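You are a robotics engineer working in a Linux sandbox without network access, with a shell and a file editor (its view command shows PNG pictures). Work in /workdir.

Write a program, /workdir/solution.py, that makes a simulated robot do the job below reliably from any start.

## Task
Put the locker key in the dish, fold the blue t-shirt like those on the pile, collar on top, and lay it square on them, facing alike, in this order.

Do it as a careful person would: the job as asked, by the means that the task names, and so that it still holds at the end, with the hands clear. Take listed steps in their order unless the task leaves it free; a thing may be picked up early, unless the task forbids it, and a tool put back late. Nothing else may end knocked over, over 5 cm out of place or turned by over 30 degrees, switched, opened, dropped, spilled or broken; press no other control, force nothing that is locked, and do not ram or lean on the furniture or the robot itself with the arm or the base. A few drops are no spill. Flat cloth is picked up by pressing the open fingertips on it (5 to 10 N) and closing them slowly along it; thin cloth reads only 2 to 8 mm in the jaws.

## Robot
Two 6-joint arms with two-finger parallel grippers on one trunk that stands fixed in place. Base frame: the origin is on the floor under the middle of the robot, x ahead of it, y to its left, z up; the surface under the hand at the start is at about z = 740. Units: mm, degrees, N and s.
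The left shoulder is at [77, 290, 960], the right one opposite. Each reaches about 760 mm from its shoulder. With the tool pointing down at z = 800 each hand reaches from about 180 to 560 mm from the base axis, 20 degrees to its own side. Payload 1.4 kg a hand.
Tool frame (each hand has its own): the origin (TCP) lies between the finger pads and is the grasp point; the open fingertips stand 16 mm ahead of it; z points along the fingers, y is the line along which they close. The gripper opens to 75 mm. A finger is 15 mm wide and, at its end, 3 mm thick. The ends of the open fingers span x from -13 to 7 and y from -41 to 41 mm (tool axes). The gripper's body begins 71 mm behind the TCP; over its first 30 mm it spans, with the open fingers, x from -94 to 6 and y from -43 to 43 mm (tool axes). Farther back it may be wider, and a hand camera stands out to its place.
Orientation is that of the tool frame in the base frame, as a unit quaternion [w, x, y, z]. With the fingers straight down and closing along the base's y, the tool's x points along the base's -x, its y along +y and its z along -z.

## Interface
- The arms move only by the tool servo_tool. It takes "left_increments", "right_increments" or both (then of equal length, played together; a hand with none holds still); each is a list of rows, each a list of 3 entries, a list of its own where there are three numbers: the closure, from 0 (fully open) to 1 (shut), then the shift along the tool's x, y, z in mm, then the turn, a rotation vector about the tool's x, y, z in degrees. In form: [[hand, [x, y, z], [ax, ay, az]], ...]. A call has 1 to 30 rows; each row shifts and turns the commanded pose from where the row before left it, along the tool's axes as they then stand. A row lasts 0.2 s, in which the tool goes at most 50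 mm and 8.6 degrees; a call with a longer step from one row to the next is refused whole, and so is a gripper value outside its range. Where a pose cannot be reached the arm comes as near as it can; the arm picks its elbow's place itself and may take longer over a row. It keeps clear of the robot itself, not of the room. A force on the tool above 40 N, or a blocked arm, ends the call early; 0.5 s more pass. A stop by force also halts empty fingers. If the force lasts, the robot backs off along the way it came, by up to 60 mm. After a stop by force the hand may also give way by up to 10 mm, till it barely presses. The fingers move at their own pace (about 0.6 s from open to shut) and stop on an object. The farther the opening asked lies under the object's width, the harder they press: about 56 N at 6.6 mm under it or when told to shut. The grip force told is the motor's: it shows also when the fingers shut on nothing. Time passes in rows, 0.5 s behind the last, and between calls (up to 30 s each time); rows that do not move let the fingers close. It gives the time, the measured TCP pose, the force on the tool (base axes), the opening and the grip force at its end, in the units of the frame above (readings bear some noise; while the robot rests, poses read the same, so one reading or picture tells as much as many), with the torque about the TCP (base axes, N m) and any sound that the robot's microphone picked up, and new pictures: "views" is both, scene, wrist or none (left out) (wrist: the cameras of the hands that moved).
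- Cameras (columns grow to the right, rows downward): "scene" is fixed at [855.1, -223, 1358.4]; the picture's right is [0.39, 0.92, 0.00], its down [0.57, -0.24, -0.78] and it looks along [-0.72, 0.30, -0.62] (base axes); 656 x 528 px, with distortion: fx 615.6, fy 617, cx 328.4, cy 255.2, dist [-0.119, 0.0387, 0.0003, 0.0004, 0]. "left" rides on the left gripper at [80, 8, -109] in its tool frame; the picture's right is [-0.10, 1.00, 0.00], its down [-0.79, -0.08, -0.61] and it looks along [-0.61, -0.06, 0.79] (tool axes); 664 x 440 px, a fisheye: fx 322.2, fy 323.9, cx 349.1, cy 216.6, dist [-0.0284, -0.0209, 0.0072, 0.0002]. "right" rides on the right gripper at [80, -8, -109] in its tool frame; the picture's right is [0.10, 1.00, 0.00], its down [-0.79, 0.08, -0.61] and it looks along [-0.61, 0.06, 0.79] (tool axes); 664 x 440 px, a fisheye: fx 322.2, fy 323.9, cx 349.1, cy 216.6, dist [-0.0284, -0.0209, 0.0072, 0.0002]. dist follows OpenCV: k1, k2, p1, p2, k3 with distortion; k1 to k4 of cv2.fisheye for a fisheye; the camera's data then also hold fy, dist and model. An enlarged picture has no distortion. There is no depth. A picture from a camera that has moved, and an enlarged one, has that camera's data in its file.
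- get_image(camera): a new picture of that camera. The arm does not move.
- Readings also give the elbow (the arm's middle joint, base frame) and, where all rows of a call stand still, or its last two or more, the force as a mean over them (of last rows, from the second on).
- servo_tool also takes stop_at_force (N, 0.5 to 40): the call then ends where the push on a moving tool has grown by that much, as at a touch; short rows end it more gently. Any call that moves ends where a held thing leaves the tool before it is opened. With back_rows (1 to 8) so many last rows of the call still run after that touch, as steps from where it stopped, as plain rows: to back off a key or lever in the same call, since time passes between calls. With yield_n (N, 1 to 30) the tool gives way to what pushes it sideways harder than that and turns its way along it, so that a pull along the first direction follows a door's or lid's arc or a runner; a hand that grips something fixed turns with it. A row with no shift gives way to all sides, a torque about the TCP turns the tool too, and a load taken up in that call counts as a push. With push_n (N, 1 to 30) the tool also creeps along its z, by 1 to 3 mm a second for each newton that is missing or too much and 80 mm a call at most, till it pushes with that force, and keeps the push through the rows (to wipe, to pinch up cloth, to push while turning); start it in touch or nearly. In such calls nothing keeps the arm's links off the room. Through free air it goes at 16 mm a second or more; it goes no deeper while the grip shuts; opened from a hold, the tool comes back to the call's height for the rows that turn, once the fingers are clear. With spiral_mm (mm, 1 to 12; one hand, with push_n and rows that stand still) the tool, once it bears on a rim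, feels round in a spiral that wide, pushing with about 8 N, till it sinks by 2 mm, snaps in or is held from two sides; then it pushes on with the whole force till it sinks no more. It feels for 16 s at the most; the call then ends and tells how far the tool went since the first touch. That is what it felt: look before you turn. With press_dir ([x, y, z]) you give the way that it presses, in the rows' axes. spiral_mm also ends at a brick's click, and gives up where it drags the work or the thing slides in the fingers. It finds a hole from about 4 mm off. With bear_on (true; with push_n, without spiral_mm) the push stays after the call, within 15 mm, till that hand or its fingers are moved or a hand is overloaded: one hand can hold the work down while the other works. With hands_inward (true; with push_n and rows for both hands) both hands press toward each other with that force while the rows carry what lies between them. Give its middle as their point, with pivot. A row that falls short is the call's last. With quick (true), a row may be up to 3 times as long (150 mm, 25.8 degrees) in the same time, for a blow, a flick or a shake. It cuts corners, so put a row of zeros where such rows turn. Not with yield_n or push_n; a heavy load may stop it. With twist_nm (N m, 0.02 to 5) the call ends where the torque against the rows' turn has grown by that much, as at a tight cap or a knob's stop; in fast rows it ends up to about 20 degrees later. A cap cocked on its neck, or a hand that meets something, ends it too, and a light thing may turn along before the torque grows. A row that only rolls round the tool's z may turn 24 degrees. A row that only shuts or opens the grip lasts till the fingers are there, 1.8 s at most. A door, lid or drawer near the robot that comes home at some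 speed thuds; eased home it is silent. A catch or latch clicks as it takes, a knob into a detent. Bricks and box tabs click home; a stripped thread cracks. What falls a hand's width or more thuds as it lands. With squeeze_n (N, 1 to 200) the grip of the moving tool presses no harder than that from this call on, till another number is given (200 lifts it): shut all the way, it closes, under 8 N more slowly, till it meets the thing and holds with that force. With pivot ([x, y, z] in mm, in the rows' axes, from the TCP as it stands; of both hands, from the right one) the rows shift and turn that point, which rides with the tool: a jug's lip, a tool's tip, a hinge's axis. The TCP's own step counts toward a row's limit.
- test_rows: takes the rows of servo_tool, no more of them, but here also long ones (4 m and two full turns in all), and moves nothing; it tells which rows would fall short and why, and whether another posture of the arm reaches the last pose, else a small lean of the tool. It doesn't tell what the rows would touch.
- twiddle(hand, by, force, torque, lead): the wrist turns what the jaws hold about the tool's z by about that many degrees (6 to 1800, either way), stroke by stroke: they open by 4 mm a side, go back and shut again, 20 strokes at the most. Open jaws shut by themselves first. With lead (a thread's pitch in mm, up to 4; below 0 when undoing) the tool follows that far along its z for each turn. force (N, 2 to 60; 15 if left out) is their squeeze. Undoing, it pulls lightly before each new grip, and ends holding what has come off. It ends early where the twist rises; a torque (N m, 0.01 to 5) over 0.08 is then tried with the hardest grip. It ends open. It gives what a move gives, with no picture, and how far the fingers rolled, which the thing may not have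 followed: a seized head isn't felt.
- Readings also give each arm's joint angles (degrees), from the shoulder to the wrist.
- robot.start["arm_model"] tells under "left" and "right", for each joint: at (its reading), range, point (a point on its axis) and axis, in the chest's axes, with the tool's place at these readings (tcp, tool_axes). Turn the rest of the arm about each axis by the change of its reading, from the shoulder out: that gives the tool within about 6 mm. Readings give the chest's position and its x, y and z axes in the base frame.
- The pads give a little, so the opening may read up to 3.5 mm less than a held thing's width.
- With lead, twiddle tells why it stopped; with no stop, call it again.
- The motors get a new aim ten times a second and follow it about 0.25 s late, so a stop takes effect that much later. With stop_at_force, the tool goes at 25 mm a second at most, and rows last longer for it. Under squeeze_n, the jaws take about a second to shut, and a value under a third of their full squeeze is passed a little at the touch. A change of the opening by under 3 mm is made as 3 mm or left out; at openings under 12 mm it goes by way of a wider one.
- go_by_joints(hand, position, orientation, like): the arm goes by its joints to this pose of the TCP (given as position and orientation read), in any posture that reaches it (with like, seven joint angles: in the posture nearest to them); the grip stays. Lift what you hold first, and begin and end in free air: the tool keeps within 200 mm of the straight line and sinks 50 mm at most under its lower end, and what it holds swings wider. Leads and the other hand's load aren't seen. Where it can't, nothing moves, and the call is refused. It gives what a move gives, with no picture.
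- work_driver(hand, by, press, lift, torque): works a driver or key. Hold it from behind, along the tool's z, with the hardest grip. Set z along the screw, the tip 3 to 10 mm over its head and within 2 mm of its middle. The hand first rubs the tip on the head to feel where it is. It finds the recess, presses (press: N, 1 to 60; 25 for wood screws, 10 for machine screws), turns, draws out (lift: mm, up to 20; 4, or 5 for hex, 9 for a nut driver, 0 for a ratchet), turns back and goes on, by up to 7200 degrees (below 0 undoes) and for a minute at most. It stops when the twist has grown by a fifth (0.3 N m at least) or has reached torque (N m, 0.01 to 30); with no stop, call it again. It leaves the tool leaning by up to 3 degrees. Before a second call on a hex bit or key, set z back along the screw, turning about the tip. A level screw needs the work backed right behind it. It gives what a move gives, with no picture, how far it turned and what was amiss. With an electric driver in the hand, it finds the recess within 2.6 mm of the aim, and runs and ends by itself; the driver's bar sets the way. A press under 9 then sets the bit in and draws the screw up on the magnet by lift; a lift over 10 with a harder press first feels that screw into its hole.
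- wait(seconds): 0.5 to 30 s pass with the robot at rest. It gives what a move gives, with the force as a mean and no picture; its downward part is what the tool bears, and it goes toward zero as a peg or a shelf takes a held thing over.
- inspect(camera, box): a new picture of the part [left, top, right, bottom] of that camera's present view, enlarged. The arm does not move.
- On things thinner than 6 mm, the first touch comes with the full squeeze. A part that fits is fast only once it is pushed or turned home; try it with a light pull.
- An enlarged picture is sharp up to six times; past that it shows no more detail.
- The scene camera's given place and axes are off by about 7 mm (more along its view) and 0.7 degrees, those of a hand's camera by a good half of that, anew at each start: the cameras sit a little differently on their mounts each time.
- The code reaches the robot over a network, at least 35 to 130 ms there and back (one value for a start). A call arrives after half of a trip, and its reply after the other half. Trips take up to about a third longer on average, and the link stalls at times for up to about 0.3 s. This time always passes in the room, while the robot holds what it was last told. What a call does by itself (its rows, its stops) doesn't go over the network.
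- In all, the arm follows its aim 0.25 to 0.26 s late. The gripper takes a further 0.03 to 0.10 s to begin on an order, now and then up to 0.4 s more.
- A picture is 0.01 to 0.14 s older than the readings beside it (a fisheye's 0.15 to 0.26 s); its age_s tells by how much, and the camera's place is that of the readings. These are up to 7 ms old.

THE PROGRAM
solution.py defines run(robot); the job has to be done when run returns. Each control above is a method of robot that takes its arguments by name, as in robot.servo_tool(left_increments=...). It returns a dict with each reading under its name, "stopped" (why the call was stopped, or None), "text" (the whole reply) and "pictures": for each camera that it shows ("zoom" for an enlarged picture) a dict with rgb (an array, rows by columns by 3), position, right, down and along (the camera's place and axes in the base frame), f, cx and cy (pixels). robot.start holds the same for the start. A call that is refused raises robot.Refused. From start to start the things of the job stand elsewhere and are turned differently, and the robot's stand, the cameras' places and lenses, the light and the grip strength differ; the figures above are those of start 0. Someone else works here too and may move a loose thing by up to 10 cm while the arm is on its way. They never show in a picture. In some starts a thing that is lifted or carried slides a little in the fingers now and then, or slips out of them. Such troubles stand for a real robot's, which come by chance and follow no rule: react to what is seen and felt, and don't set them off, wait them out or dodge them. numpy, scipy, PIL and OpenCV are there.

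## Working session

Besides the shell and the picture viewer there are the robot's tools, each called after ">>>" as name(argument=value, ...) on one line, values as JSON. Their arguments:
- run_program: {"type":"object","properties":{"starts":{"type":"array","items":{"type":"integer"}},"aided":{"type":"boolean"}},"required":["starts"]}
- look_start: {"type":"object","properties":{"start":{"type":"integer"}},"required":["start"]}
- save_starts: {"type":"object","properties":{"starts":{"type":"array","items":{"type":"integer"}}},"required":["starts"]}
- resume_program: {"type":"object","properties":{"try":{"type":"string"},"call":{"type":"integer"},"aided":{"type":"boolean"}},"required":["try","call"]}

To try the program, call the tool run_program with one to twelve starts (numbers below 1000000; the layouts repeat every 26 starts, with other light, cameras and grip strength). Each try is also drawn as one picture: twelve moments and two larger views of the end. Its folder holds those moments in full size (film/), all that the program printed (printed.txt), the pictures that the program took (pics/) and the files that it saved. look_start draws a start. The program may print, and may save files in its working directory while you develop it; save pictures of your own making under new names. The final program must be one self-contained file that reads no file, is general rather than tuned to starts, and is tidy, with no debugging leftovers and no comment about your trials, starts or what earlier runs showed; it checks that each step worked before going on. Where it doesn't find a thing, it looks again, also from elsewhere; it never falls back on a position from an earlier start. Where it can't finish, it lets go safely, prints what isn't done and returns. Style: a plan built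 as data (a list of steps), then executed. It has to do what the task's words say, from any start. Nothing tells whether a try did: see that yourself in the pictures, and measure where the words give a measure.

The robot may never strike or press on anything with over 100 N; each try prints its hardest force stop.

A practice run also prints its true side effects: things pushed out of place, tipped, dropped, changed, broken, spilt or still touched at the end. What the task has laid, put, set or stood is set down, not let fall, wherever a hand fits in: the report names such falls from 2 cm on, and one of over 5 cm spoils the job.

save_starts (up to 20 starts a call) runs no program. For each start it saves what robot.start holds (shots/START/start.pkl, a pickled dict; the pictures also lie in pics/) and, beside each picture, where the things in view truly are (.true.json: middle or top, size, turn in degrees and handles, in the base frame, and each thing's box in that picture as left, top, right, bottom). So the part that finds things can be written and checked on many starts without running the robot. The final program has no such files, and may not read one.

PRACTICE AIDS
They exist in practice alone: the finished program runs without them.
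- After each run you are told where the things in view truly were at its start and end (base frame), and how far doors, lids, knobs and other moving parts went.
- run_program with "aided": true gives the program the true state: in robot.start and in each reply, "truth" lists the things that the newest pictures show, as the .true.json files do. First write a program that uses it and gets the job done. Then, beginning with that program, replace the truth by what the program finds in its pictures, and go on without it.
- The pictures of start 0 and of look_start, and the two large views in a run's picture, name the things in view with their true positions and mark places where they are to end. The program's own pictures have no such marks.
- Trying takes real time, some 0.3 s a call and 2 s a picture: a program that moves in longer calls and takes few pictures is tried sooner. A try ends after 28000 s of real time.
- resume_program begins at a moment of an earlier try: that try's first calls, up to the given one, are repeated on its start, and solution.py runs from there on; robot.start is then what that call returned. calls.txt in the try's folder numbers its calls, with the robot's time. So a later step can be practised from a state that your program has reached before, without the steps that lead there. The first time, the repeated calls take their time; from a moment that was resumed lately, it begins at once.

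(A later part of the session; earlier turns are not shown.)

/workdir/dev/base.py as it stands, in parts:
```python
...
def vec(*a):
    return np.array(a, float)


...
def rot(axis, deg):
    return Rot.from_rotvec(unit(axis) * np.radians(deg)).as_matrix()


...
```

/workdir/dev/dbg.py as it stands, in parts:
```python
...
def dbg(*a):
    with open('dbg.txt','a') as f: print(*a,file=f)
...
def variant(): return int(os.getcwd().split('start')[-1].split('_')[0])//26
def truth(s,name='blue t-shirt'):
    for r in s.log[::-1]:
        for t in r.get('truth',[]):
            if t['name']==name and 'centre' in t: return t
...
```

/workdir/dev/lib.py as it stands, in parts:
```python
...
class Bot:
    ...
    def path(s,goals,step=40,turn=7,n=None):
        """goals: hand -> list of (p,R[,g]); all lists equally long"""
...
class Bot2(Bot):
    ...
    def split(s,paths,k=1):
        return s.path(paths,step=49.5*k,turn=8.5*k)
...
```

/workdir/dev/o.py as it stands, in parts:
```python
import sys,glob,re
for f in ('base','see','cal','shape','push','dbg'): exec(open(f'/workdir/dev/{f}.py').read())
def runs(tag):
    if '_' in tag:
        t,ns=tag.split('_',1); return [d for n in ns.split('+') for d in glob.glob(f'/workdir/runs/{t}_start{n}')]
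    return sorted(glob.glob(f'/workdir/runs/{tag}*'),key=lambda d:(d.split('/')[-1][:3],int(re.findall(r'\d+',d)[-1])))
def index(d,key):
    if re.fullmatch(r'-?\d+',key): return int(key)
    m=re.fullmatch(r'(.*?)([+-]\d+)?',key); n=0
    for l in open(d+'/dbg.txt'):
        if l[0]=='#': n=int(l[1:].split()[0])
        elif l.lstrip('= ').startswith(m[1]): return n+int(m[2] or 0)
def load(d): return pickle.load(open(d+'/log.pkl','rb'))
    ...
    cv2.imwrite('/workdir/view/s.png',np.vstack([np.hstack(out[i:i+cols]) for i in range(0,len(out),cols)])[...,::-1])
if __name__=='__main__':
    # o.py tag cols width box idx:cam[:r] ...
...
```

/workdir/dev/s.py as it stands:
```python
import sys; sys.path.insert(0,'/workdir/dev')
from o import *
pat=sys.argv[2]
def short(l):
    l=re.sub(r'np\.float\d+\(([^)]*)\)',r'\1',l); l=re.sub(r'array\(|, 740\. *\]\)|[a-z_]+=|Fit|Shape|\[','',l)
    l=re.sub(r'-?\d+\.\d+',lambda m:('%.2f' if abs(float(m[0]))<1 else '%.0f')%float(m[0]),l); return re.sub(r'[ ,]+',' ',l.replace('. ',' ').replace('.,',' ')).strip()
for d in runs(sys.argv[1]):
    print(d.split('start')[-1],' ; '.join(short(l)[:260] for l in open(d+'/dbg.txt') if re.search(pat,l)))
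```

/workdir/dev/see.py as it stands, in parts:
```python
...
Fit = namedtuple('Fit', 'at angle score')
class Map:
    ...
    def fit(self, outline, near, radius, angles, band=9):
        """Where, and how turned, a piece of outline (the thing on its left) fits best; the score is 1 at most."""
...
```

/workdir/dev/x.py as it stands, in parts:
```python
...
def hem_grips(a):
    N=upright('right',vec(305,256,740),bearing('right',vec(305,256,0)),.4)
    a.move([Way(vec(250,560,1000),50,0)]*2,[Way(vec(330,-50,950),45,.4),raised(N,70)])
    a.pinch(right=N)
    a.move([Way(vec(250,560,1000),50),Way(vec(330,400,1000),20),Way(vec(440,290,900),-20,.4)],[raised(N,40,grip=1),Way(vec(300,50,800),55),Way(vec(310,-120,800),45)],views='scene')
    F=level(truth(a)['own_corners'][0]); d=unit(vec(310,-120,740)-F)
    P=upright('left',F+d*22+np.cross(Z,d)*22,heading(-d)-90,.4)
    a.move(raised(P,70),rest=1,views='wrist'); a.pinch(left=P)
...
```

View /workdir/view/s.png

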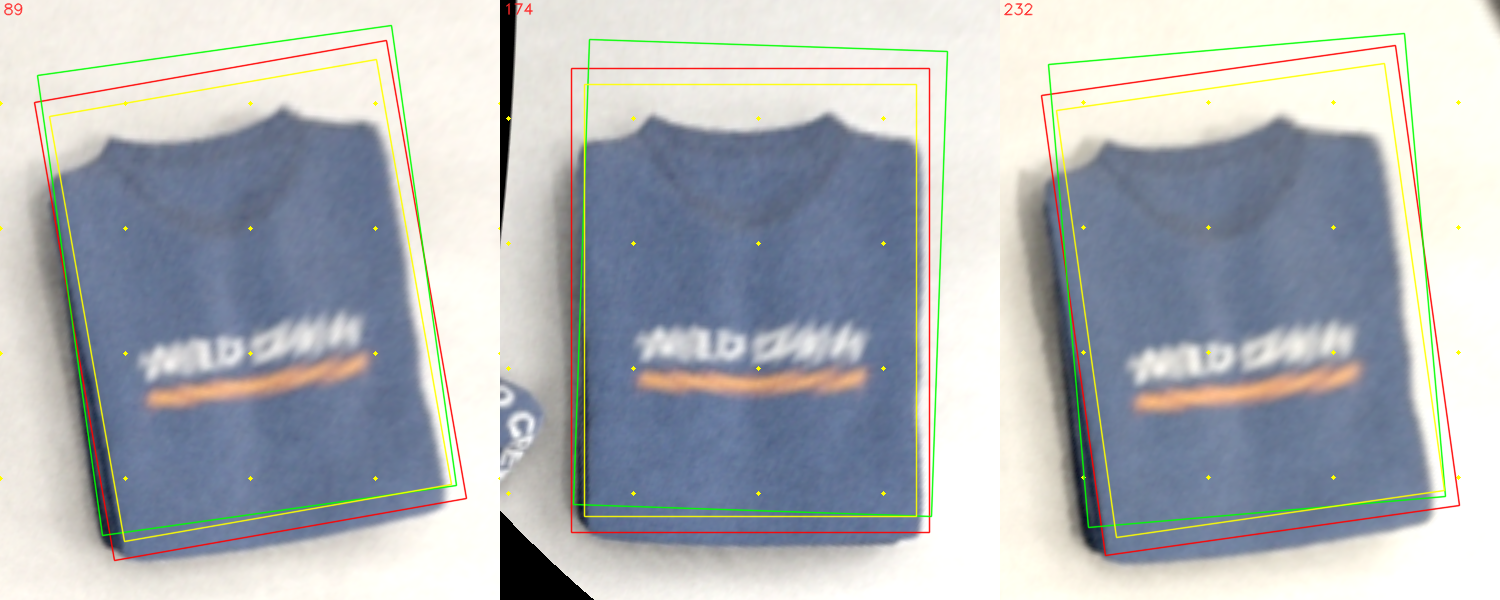

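```bash
cd /workdir; cat > dev/tr.py <<'E'
import sys; sys.path.insert(0,'/workdir/dev')
from o import *
def nums(l): return [float(x) for x in re.findall(r'-?\d+\.?\d*(?:e-?\d+)?',re.sub(r'np\.float\d+','',l))]
def shirt(log,n):
    for r in log[n::-1][:3]:
        for t in r.get('truth',[]):
            if t['name']=='blue t-shirt': return t
def loc(fit,p): return ((np.array(p)-fit.at)@rot(Z,fit.angle)).round().astype(int).tolist()
def j(x): return str(x).replace(' ','').replace('],[',' ').replace('[','').replace(']','')
if __name__=='__main__':
  for d in runs(sys.argv[1]):
    log=load(d); pile=None; name=d.split('start')[-1]
    for l in open(d+'/dbg.txt'):
        if l[0]=='#': n=int(l[1:].split()[0])
        if l.startswith('pile') and step!='check': v=nums(l); pile=Fit(vec(v[4],v[5],740),v[7],1)
        if l.startswith('=='): step=l.split()[1]
        if l.startswith('half ') and 'h' in sys.argv[2]:
            v=nums(l); s=Fit(vec(v[0],v[1],740),v[3],1); t=shirt(log,n)
            print(name,'half hem',j([loc(s,p)[:2] for p in t['own_corners'][:2]]),'sleeves',j([loc(s,p)[:2] for p in t['own_corners'][2:]]),'neck',j(loc(s,t['neck'])[:2]),'box',j([loc(s,p)[:2] for p in t['corners']]))
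        if l.startswith('lay') and 'l' in sys.argv[2] or l.startswith('laid') and 'f' in sys.argv[2]:
            t=shirt(log,n)
            if t: print(name,l[:5].strip(),j([loc(pile,p)[:2] for p in t['corners']]),'| neck',j(loc(pile,t['neck'])),'| top',int(t['top_z']-779))
E
python3 dev/tr.py 020 h; python3 dev/tr.py 020_26+59+89+204+238 lf
```

```text
3 half hem 152,174 103,-250 sleeves 89,-322 114,193 neck 174,-48 box -111,202 -140,-280 86,-334 116,244
26 half hem 99,272 138,-188 sleeves 116,-235 115,252 neck 152,-5 box -141,250 -112,-238 122,-280 103,300
59 half hem 116,286 142,-174 sleeves 125,-230 115,237 neck 198,-8 box -144,240 -103,-240 124,-272 116,286
89 half hem 135,256 138,-204 sleeves 129,-208 126,298 neck 195,2 box -119,249 -104,-230 143,-232 112,323
117 half hem 127,232 136,-234 sleeves 87,-247 114,242 neck 162,-28 box -140,232 -128,-250 136,-234 111,280
174 half hem 118,262 134,-197 sleeves 130,-242 121,251 neck 186,-12 box -131,240 -115,-244 132,-266 117,291
204 half hem 89,262 179,-172 sleeves 123,-222 108,258 neck 195,13 box -141,245 -92,-240 134,-250 103,303
232 half hem 144,250 144,-213 sleeves 128,-252 130,250 neck 186,2 box -110,252 -112,-240 132,-287 118,285
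238 half hem 129,225 132,-229 sleeves 95,-229 125,274 neck 175,-17 box -113,242 -135,-245 115,-246 125,274
275 half hem 111,277 124,-174 sleeves 120,-214 132,231 neck 197,21 box -137,259 -102,-231 157,-195 130,293
294 half hem 82,263 133,-211 sleeves 82,-234 122,230 neck 184,-13 box -133,242 -118,-241 143,-220 124,286
26 lay 0 -193,77 -157,-124 138,-122 148,126 | neck 151,-8,41 | top 47
26 lay 1 -161,108 -159,-119 140,-125 161,121 | neck 158,-23,41 | top 48
26 lay 2 -163,116 -165,-120 138,-118 159,122 | neck 160,-10,41 | top 47
26 lay 3 -167,109 -167,-122 140,-120 159,126 | neck 157,-16,41 | top 49
26 laid -166,112 -166,-122 150,-126 160,129 | neck 160,-14,41 | top 46
59 lay 0 -184,105 -151,-112 153,-93 138,138 | neck 146,3,41 | top 53
59 lay 1 -167,123 -152,-110 141,-102 166,127 | neck 155,-5,41 | top 51
59 lay 2 -188,115 -150,-112 158,-88 135,148 | neck 156,18,41 | top 49
59 lay 3 -181,124 -157,-109 147,-97 147,131 | neck 148,1,41 | top 49
59 laid -182,125 -146,-125 151,-104 147,131 | neck 149,1,41 | top 48
89 lay 0 -195,115 -151,-116 152,-102 139,147 | neck 149,24,41 | top 47
89 lay 1 -166,133 -150,-113 144,-118 161,133 | neck 161,10,41 | top 46
89 lay 2 -191,114 -150,-113 155,-94 138,143 | neck 154,22,41 | top 47
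89 lay 3 -187,122 -151,-113 151,-109 143,138 | neck 151,15,41 | top 47
89 laid -186,123 -151,-113 150,-112 143,138 | neck 151,15,41 | top 48
204 lay 0 -195,91 -165,-120 128,-114 133,116 | neck 131,20,45 | top 55
204 lay 1 -169,111 -163,-112 130,-116 141,129 | neck 144,14,44 | top 49
204 lay 2 -179,117 -168,-105 129,-116 130,132 | neck 143,14,44 | top 55
204 lay 3 -179,117 -159,-117 132,-114 127,135 | neck 139,16,43 | top 54
204 laid -179,121 -168,-112 121,-126 126,137 | neck 140,18,43 | top 53
204 laid 111,157 -202,56 -107,-151 167,-35 | neck 131,106,42 | top 49
238 lay 0 -219,100 -164,-107 150,-137 151,122 | neck 158,-25,41 | top 65
238 lay 1 -182,144 -164,-111 145,-142 170,114 | neck 165,-34,41 | top 61
238 lay 2 -194,135 -163,-104 147,-140 163,121 | neck 163,-27,41 | top 63
238 lay 3 -194,144 -169,-106 148,-140 157,117 | neck 154,-28,41 | top 62
238 laid -195,145 -161,-117 148,-144 158,119 | neck 155,-26,41 | top 61
```

```bash
cd /workdir; python3 dev/o.py 020_26+59+89+204+238+294 4 400 250,750,-680,-100 laid:r -1:r; python3 dev/s.py 020_3+26+89+174+204+294 '^(push|pile|== pile_back)' | sed 's/ ; push/\n  push/g; s/ ; ==/\n==/g' | cut -c1-120
```

```text
missing /workdir/runs/020_start59 -1:r
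3 pile ( 544 -451 740 ]) 12) ( 542 -456 740.]) 12 0.67)
  push 107 0 -135 116.] ; pile ( 464 -526 740 ]) -6) ( 474 -528 740.]) -10 0.63)
  push -122 0 105 230.] ; pile ( 522 -366 740 ]) -64) ( 490 -374 740.]) -64 0.39) ; pile ( 490 -374 740.]) -64) ( 484 -3
== pile_back
  push -172 -96 0 124.] 4 -4 60 17 -36 0 ]
26 pile ( 481 -553 740 ]) 5) ( 476 -558 740.]) 5 0.66)
  push -125 0 105 230.] ; pile ( 484 -392 740 ]) -50) ( 474 -374 740.]) -49 0.36)
  push -125 0 90 37.] ; pile ( 496 -358 740.]) -59) ( 492 -358 740.]) -61 0.36) ; pile ( 492 -358 740.]) -61) ( 478 -350
== pile_back
  push -125 0 -75 230.] ; pile ( 438 -511 740 ]) -7) ( 430 -506 740.]) -5 0.51)
  push -125 0 -45 74.] ; pile ( 483 -542 740 ]) 8) ( 446 -506 740.]) -5 0.44)
  push -125 0 -60 59.] ; pile ( 476 -542 740 ]) 8) ( 446 -506 740.]) -5 0.41)
  push -125 0 -60 47.] ; pile ( 470 -536 740 ]) 5) ( 444 -506 740.]) -5 0.41)
  push -125 0 -60 47.] ; pile ( 468 -536 740 ]) 5) ( 446 -506 740.]) -5 0.42)
  push -125 0 -60 47.] ; pile ( 470 -536 740 ]) 5) ( 446 -508 740.]) -5 0.42)
  push -125 0 -60 59.] ; pile ( 476 -544 740 ]) 8) ( 446 -508 740.]) -3 0.44)
  push -125 0 -60 37.] ; pile ( 465 -531 740 ]) 5) ( 446 -508 740.]) -3 0.44)
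89 pile ( 514 -497 740 ]) 10) ( 522 -504 740.]) 9 0.68)
  push -120 0 75 230.] ; pile ( 626 -369 740 ]) -45) ( 610 -390 740.]) -49 0.38)
  push 105 0 -135 116.] ; pile ( 510 -357 740 ]) -66) ( 512 -344 740.]) -69 0.39)
  push -120 0 -75 30.] ; pile ( 496 -360 740 ]) -62) ( 504 -360 740.]) -60 0.38) ; pile ( 504 -360 740.]) -60) ( 498 -34
== pile_back
  push -120 0 -75 230.] ; pile ( 458 -514 740 ]) -7) ( 460 -522 740.]) -20 0.36)
  push 105 0 60 93.] ; pile ( 518 -468 740 ]) -3) ( 506 -486 740.]) 0.99 0.51)
  push -120 0 -60 30.] ; pile ( 522 -504 740 ]) 7) ( 506 -486 740.]) 0.15 0.47)
  push -120 0 -60 30.] ; pile ( 522 -504 740 ]) 6) ( 508 -488 740.]) -2 0.44)
  push -120 0 -60 37.] ; pile ( 528 -512 740 ]) 6) ( 508 -488 740.]) -2 0.44)
  push -120 0 -60 37.] ; pile ( 528 -512 740 ]) 6) ( 508 -488 740.]) -1 0.43)
  push -120 0 -60 30.] ; pile ( 524 -507 740 ]) 5) ( 508 -488 740.]) -2 0.42)
  push -120 0 -60 37.] ; pile ( 527 -512 740 ]) 6) ( 508 -488 740.]) -1 0.41)
174 pile ( 538 -395 740 ]) -0.14) ( 534 -398 740.]) -0.14 0.65)
  push 105 0 -120 116.] ; pile ( 462 -467 740 ]) -21) ( 482 -466 740.]) -23 0.71)
  push -120 0 105 146.] ; pile ( 521 -362 740 ]) -57) ( 510 -356 740.]) -59 0.45) ; pile ( 510 -356 740.]) -59) ( 498 -3
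== pile_back
  push 125 -134 70 47.] 3 0.51 -54 39 8 0 ] ; pile ( 540 -324 740 ]) -29) ( 554 -300 740.]) -31 0.48)
  push -170 -49 -20 12.] 0 -3 79 25 -31 0 ] ; pile ( 562 -309 740 ]) -26) ( 566 -312 740.]) -26 0.44)
  push -125 134 -70 47.] 0 -5 61 17 -32 0 ]
204 pile ( 457 -414 740 ]) -6) ( 460 -414 740.]) -6 0.68)
  push 108 0 -120 74.] ; pile ( 413 -456 740 ]) -19) ( 414 -460 740.]) -24 0.70)
  push -123 0 90 146.] ; pile ( 485 -381 740 ]) -60) ( 490 -356 740.]) -58 0.50) ; pile ( 490 -356 740.]) -58) ( 476 -34
== pile_back
  push -123 0 -90 183.] ; pile ( 399 -447 740 ]) -13) ( 414 -436 740.]) -26 0.40)
  push 108 0 60 74.] ; pile ( 466 -400 740 ]) -13) ( 438 -416 740.]) -14 0.33)
  push 108 0 45 30.] ; pile ( 462 -404 740 ]) -9) ( 448 -422 740.]) -18 0.34)
  push 108 0 60 37.] ; pile ( 473 -402 740 ]) -11) ( 468 -406 740.]) -11 0.32) ; pile ( 468 -406 740.]) -11) ( 468 -408 
294 pile ( 534 -433 740 ]) 2) ( 530 -432 740.]) 2 0.63)
  push 107 0 -105 116.] ; pile ( 485 -515 740 ]) -22) ( 494 -532 740.]) -25 0.64)
  push -122 0 120 183.] ; pile ( 510 -386 740 ]) -64) ( 488 -392 740.]) -66 0.52)
  push 107 0 135 30.] ; pile ( 494 -366 740 ]) -61) ( 496 -346 740.]) -60 0.53) ; pile ( 496 -346 740.]) -60) ( 486 -338
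== pile_back
  push -122 0 -60 183.] ; pile ( 481 -484 740 ]) -21) ( 456 -492 740.]) -36 0.37)
  push 107 0 75 146.] ; pile ( 530 -400 740 ]) -6) ( 542 -422 740.]) -2 0.35) ; pile ( 542 -422 740.]) -2) ( 538 -420 74
```

View /workdir/view/s.png

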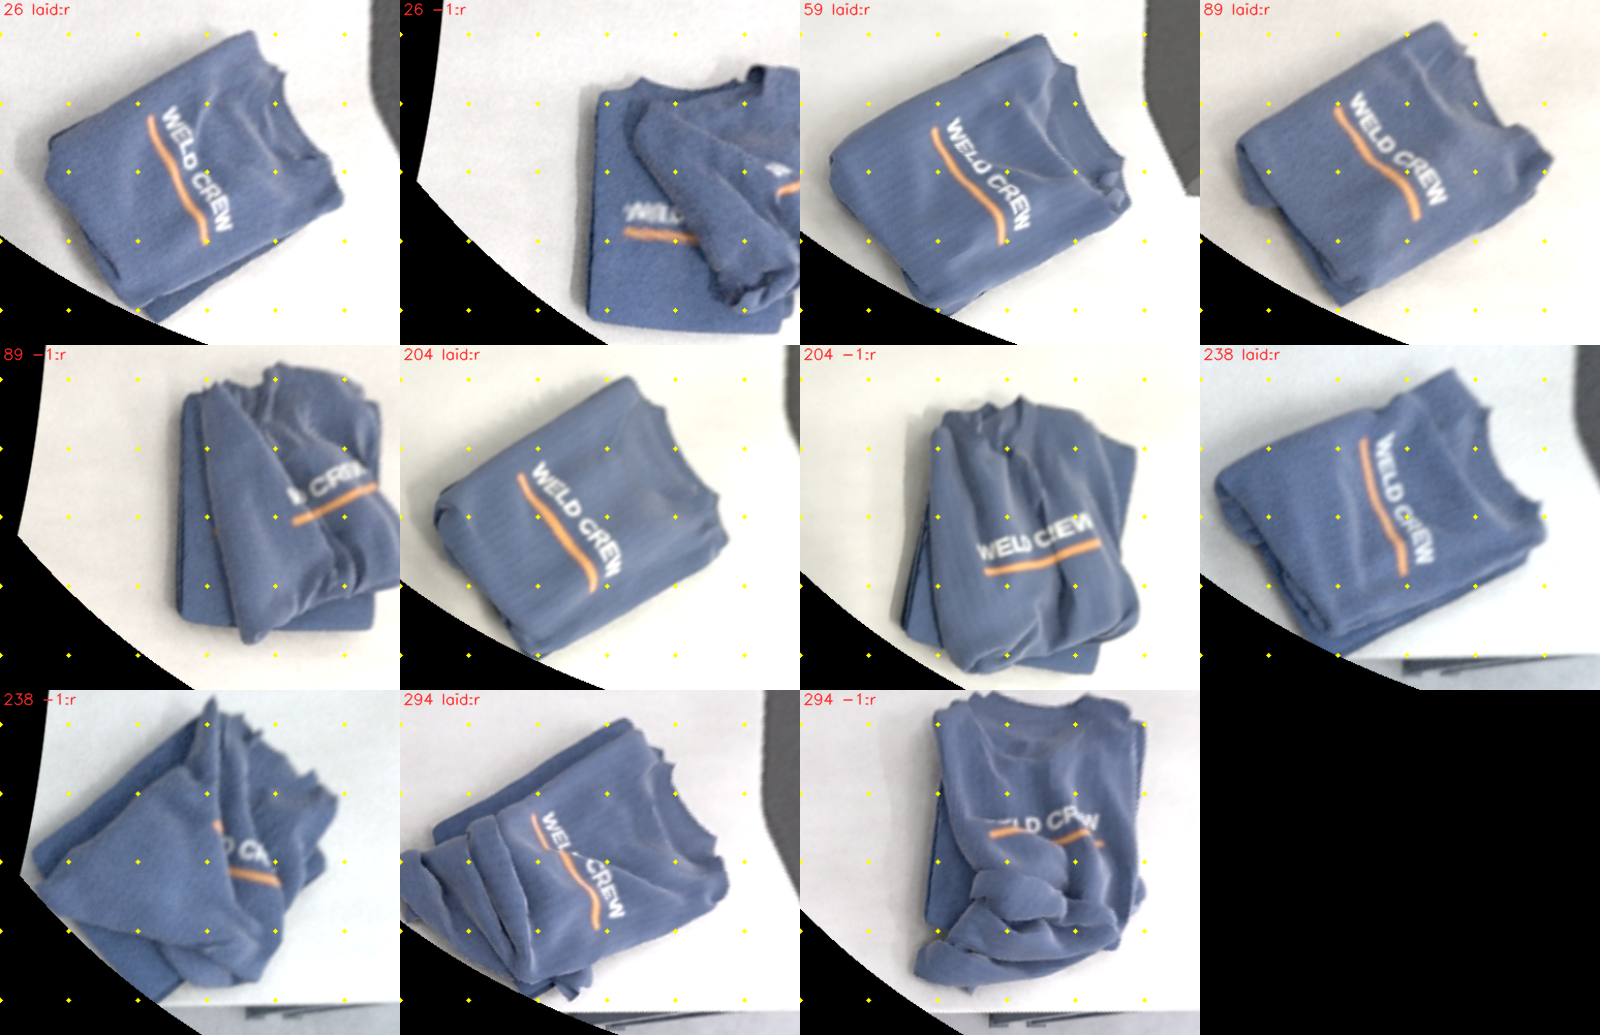

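```bash
cd /workdir; for n in 3 59 174 275; do echo == $n; grep -A99 "== pile_back" runs/020_start$n/dbg.txt | grep -v '^pile' | tail -n 5 | sed 's/| l [^|]*|//; s/np.float64//g' | cut -c1-140; done; sed -n 1,3p runs/020_start3/calls.txt | cut -c1-300; tail -n 2 runs/020_start3/calls.txt | cut -c1-900; python3 -c "
import pickle
l=pickle.load(open('runs/020_start3/log.pkl','rb')); print(l[-1]['text'])"
```

```text
== 3
== pile_back
push [-172.  -96.    0.  124.] 4 -3.7061740602101367 60.323159473036846 [ 17.2 -36.1   0. ]
#62 t=226.9 (5s)   r [ 304 -207  762] e[2 3 4] F[-1  0  2] g0.0  
#63 t=228.4 (3s)   r [ 322 -242  763] e[-58 242   2] F[0 1 0] g0.0 stopped in row 5 (right hand): the force on the tool passed its limit at 
TROUBLE the arm stopped: stopped in row 5 (right hand): the force on the tool passed its limit at 40 N (the readings are from after the stop
== 59
push [-175.  -99.  -20.   57.] 0 -4.118688825845192 55.24082777152348 [  5.7 -39.6   0. ]
#65 t=235.2 (5s)   r [ 311 -176  800] e[5 2 4] F[-1  0  2] g0.0  
#66 t=236.4 (1s)   r [ 308 -178  749] e[ 1 -1  6] F[-2 -1  2] g0.0  
#67 t=237.9 (1s)   r [ 319 -210  752] e[  5 187 -13] F[-1 -1  2] g0.0 stopped in row 5 (right hand): the force on the tool passed its limit 
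TROUBLE the arm stopped: stopped in row 5 (right hand): the force on the tool passed its limit at 40 N (the readings are from after the stop
== 174
#69 t=250.2 (6s) r  r [ 338  -85 1333] e[ 0  0 -2] F[ 1  0 -2] g75.0  
push [-125.  134.  -70.   47.] 0 -4.958449020254543 60.95542944484167 [ 16.8 -32.3   0. ]
#70 t=256.9 (6s)   r [518 -84 757] e[0 2 8] F[-4 -3  2] g0.0  
#71 t=258.4 (8s)   r [ 521 -130  753] e[40 70  6] F[1 1 0] g0.0 stopped in row 5 (right hand): the force on the tool passed its limit at 40 
TROUBLE the arm stopped: stopped in row 5 (right hand): the force on the tool passed its limit at 40 N (the readings are from after the stop
== 275
push [-175.  -96.  -20.   57.] 0 -3.871316289098626 49.65664256977789 [  2.9 -39.9   0. ]
#77 t=279.0 (7s)   r [ 331 -207  785] e[2 1 5] F[0 1 1] g0.0  
#78 t=280.0 (6s)   r [ 328 -210  749] e[-1 -1  5] F[-2 -1  2] g0.0  
#79 t=281.3 (12s)   r [ 337 -232  752] e[ 15 189  -9] F[-2 -2  1] g0.0 stopped in row 4 (right hand): the force on the tool passed its limit
TROUBLE the arm stopped: stopped in row 4 (right hand): the force on the tool passed its limit at 40 N (the readings are from after the stop
1 4.8 s servo_tool
2 8.9 s servo_tool
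3 14.4 s servo_tool
64 226.9 s servo_tool
65 228.4 s servo_tool
t: 228.4
left_position: [303.0, 427.7, 1256.0]
left_orientation: [0.41, 0.421, 0.768, 0.257]
left_contact_force: [-0.1, 0.4, 0.2]
left_torque: [-0.02, -0.02, 0.03]
left_finger_gap: 74.7
left_finger_force: 0.0
left_joint angles: [-35.2, -20.4, 0.0, 72.0, 75.0, 63.4, -79.1]
left_elbow: [1.0, 258.0, 1206.9]
right_position: [321.7, -242.0, 762.9]
right_orientation: [-0.025, -0.462, 0.81, -0.359]
right_contact_force: [0.5, 0.6, 0.0]
right_torque: [-0.09, -0.02, 0.06]
right_finger_gap: 0.0
right_finger_force: 0.1
right_joint angles: [38.7, 40.9, 0.0, 122.5, 28.1, 130.9, -16.5]
right_elbow: [210.1, -180.0, 1160.0]
right joints allow a turn about the tool's z of: [140.0, -100.0]
chest position: [0.2, 0.1, 960.1]
chest axes: [[1.0, 0.0, 0.0], [0.0, 1.0, 0.0], [0.0, 0.0, 1.0]]
stops so far: 1, the hardest at 40 N
stopped in row 5 (right hand): the force on the tool passed its limit at 40 N (the readings are from after the stop); the commanded pose is now the measured one
```

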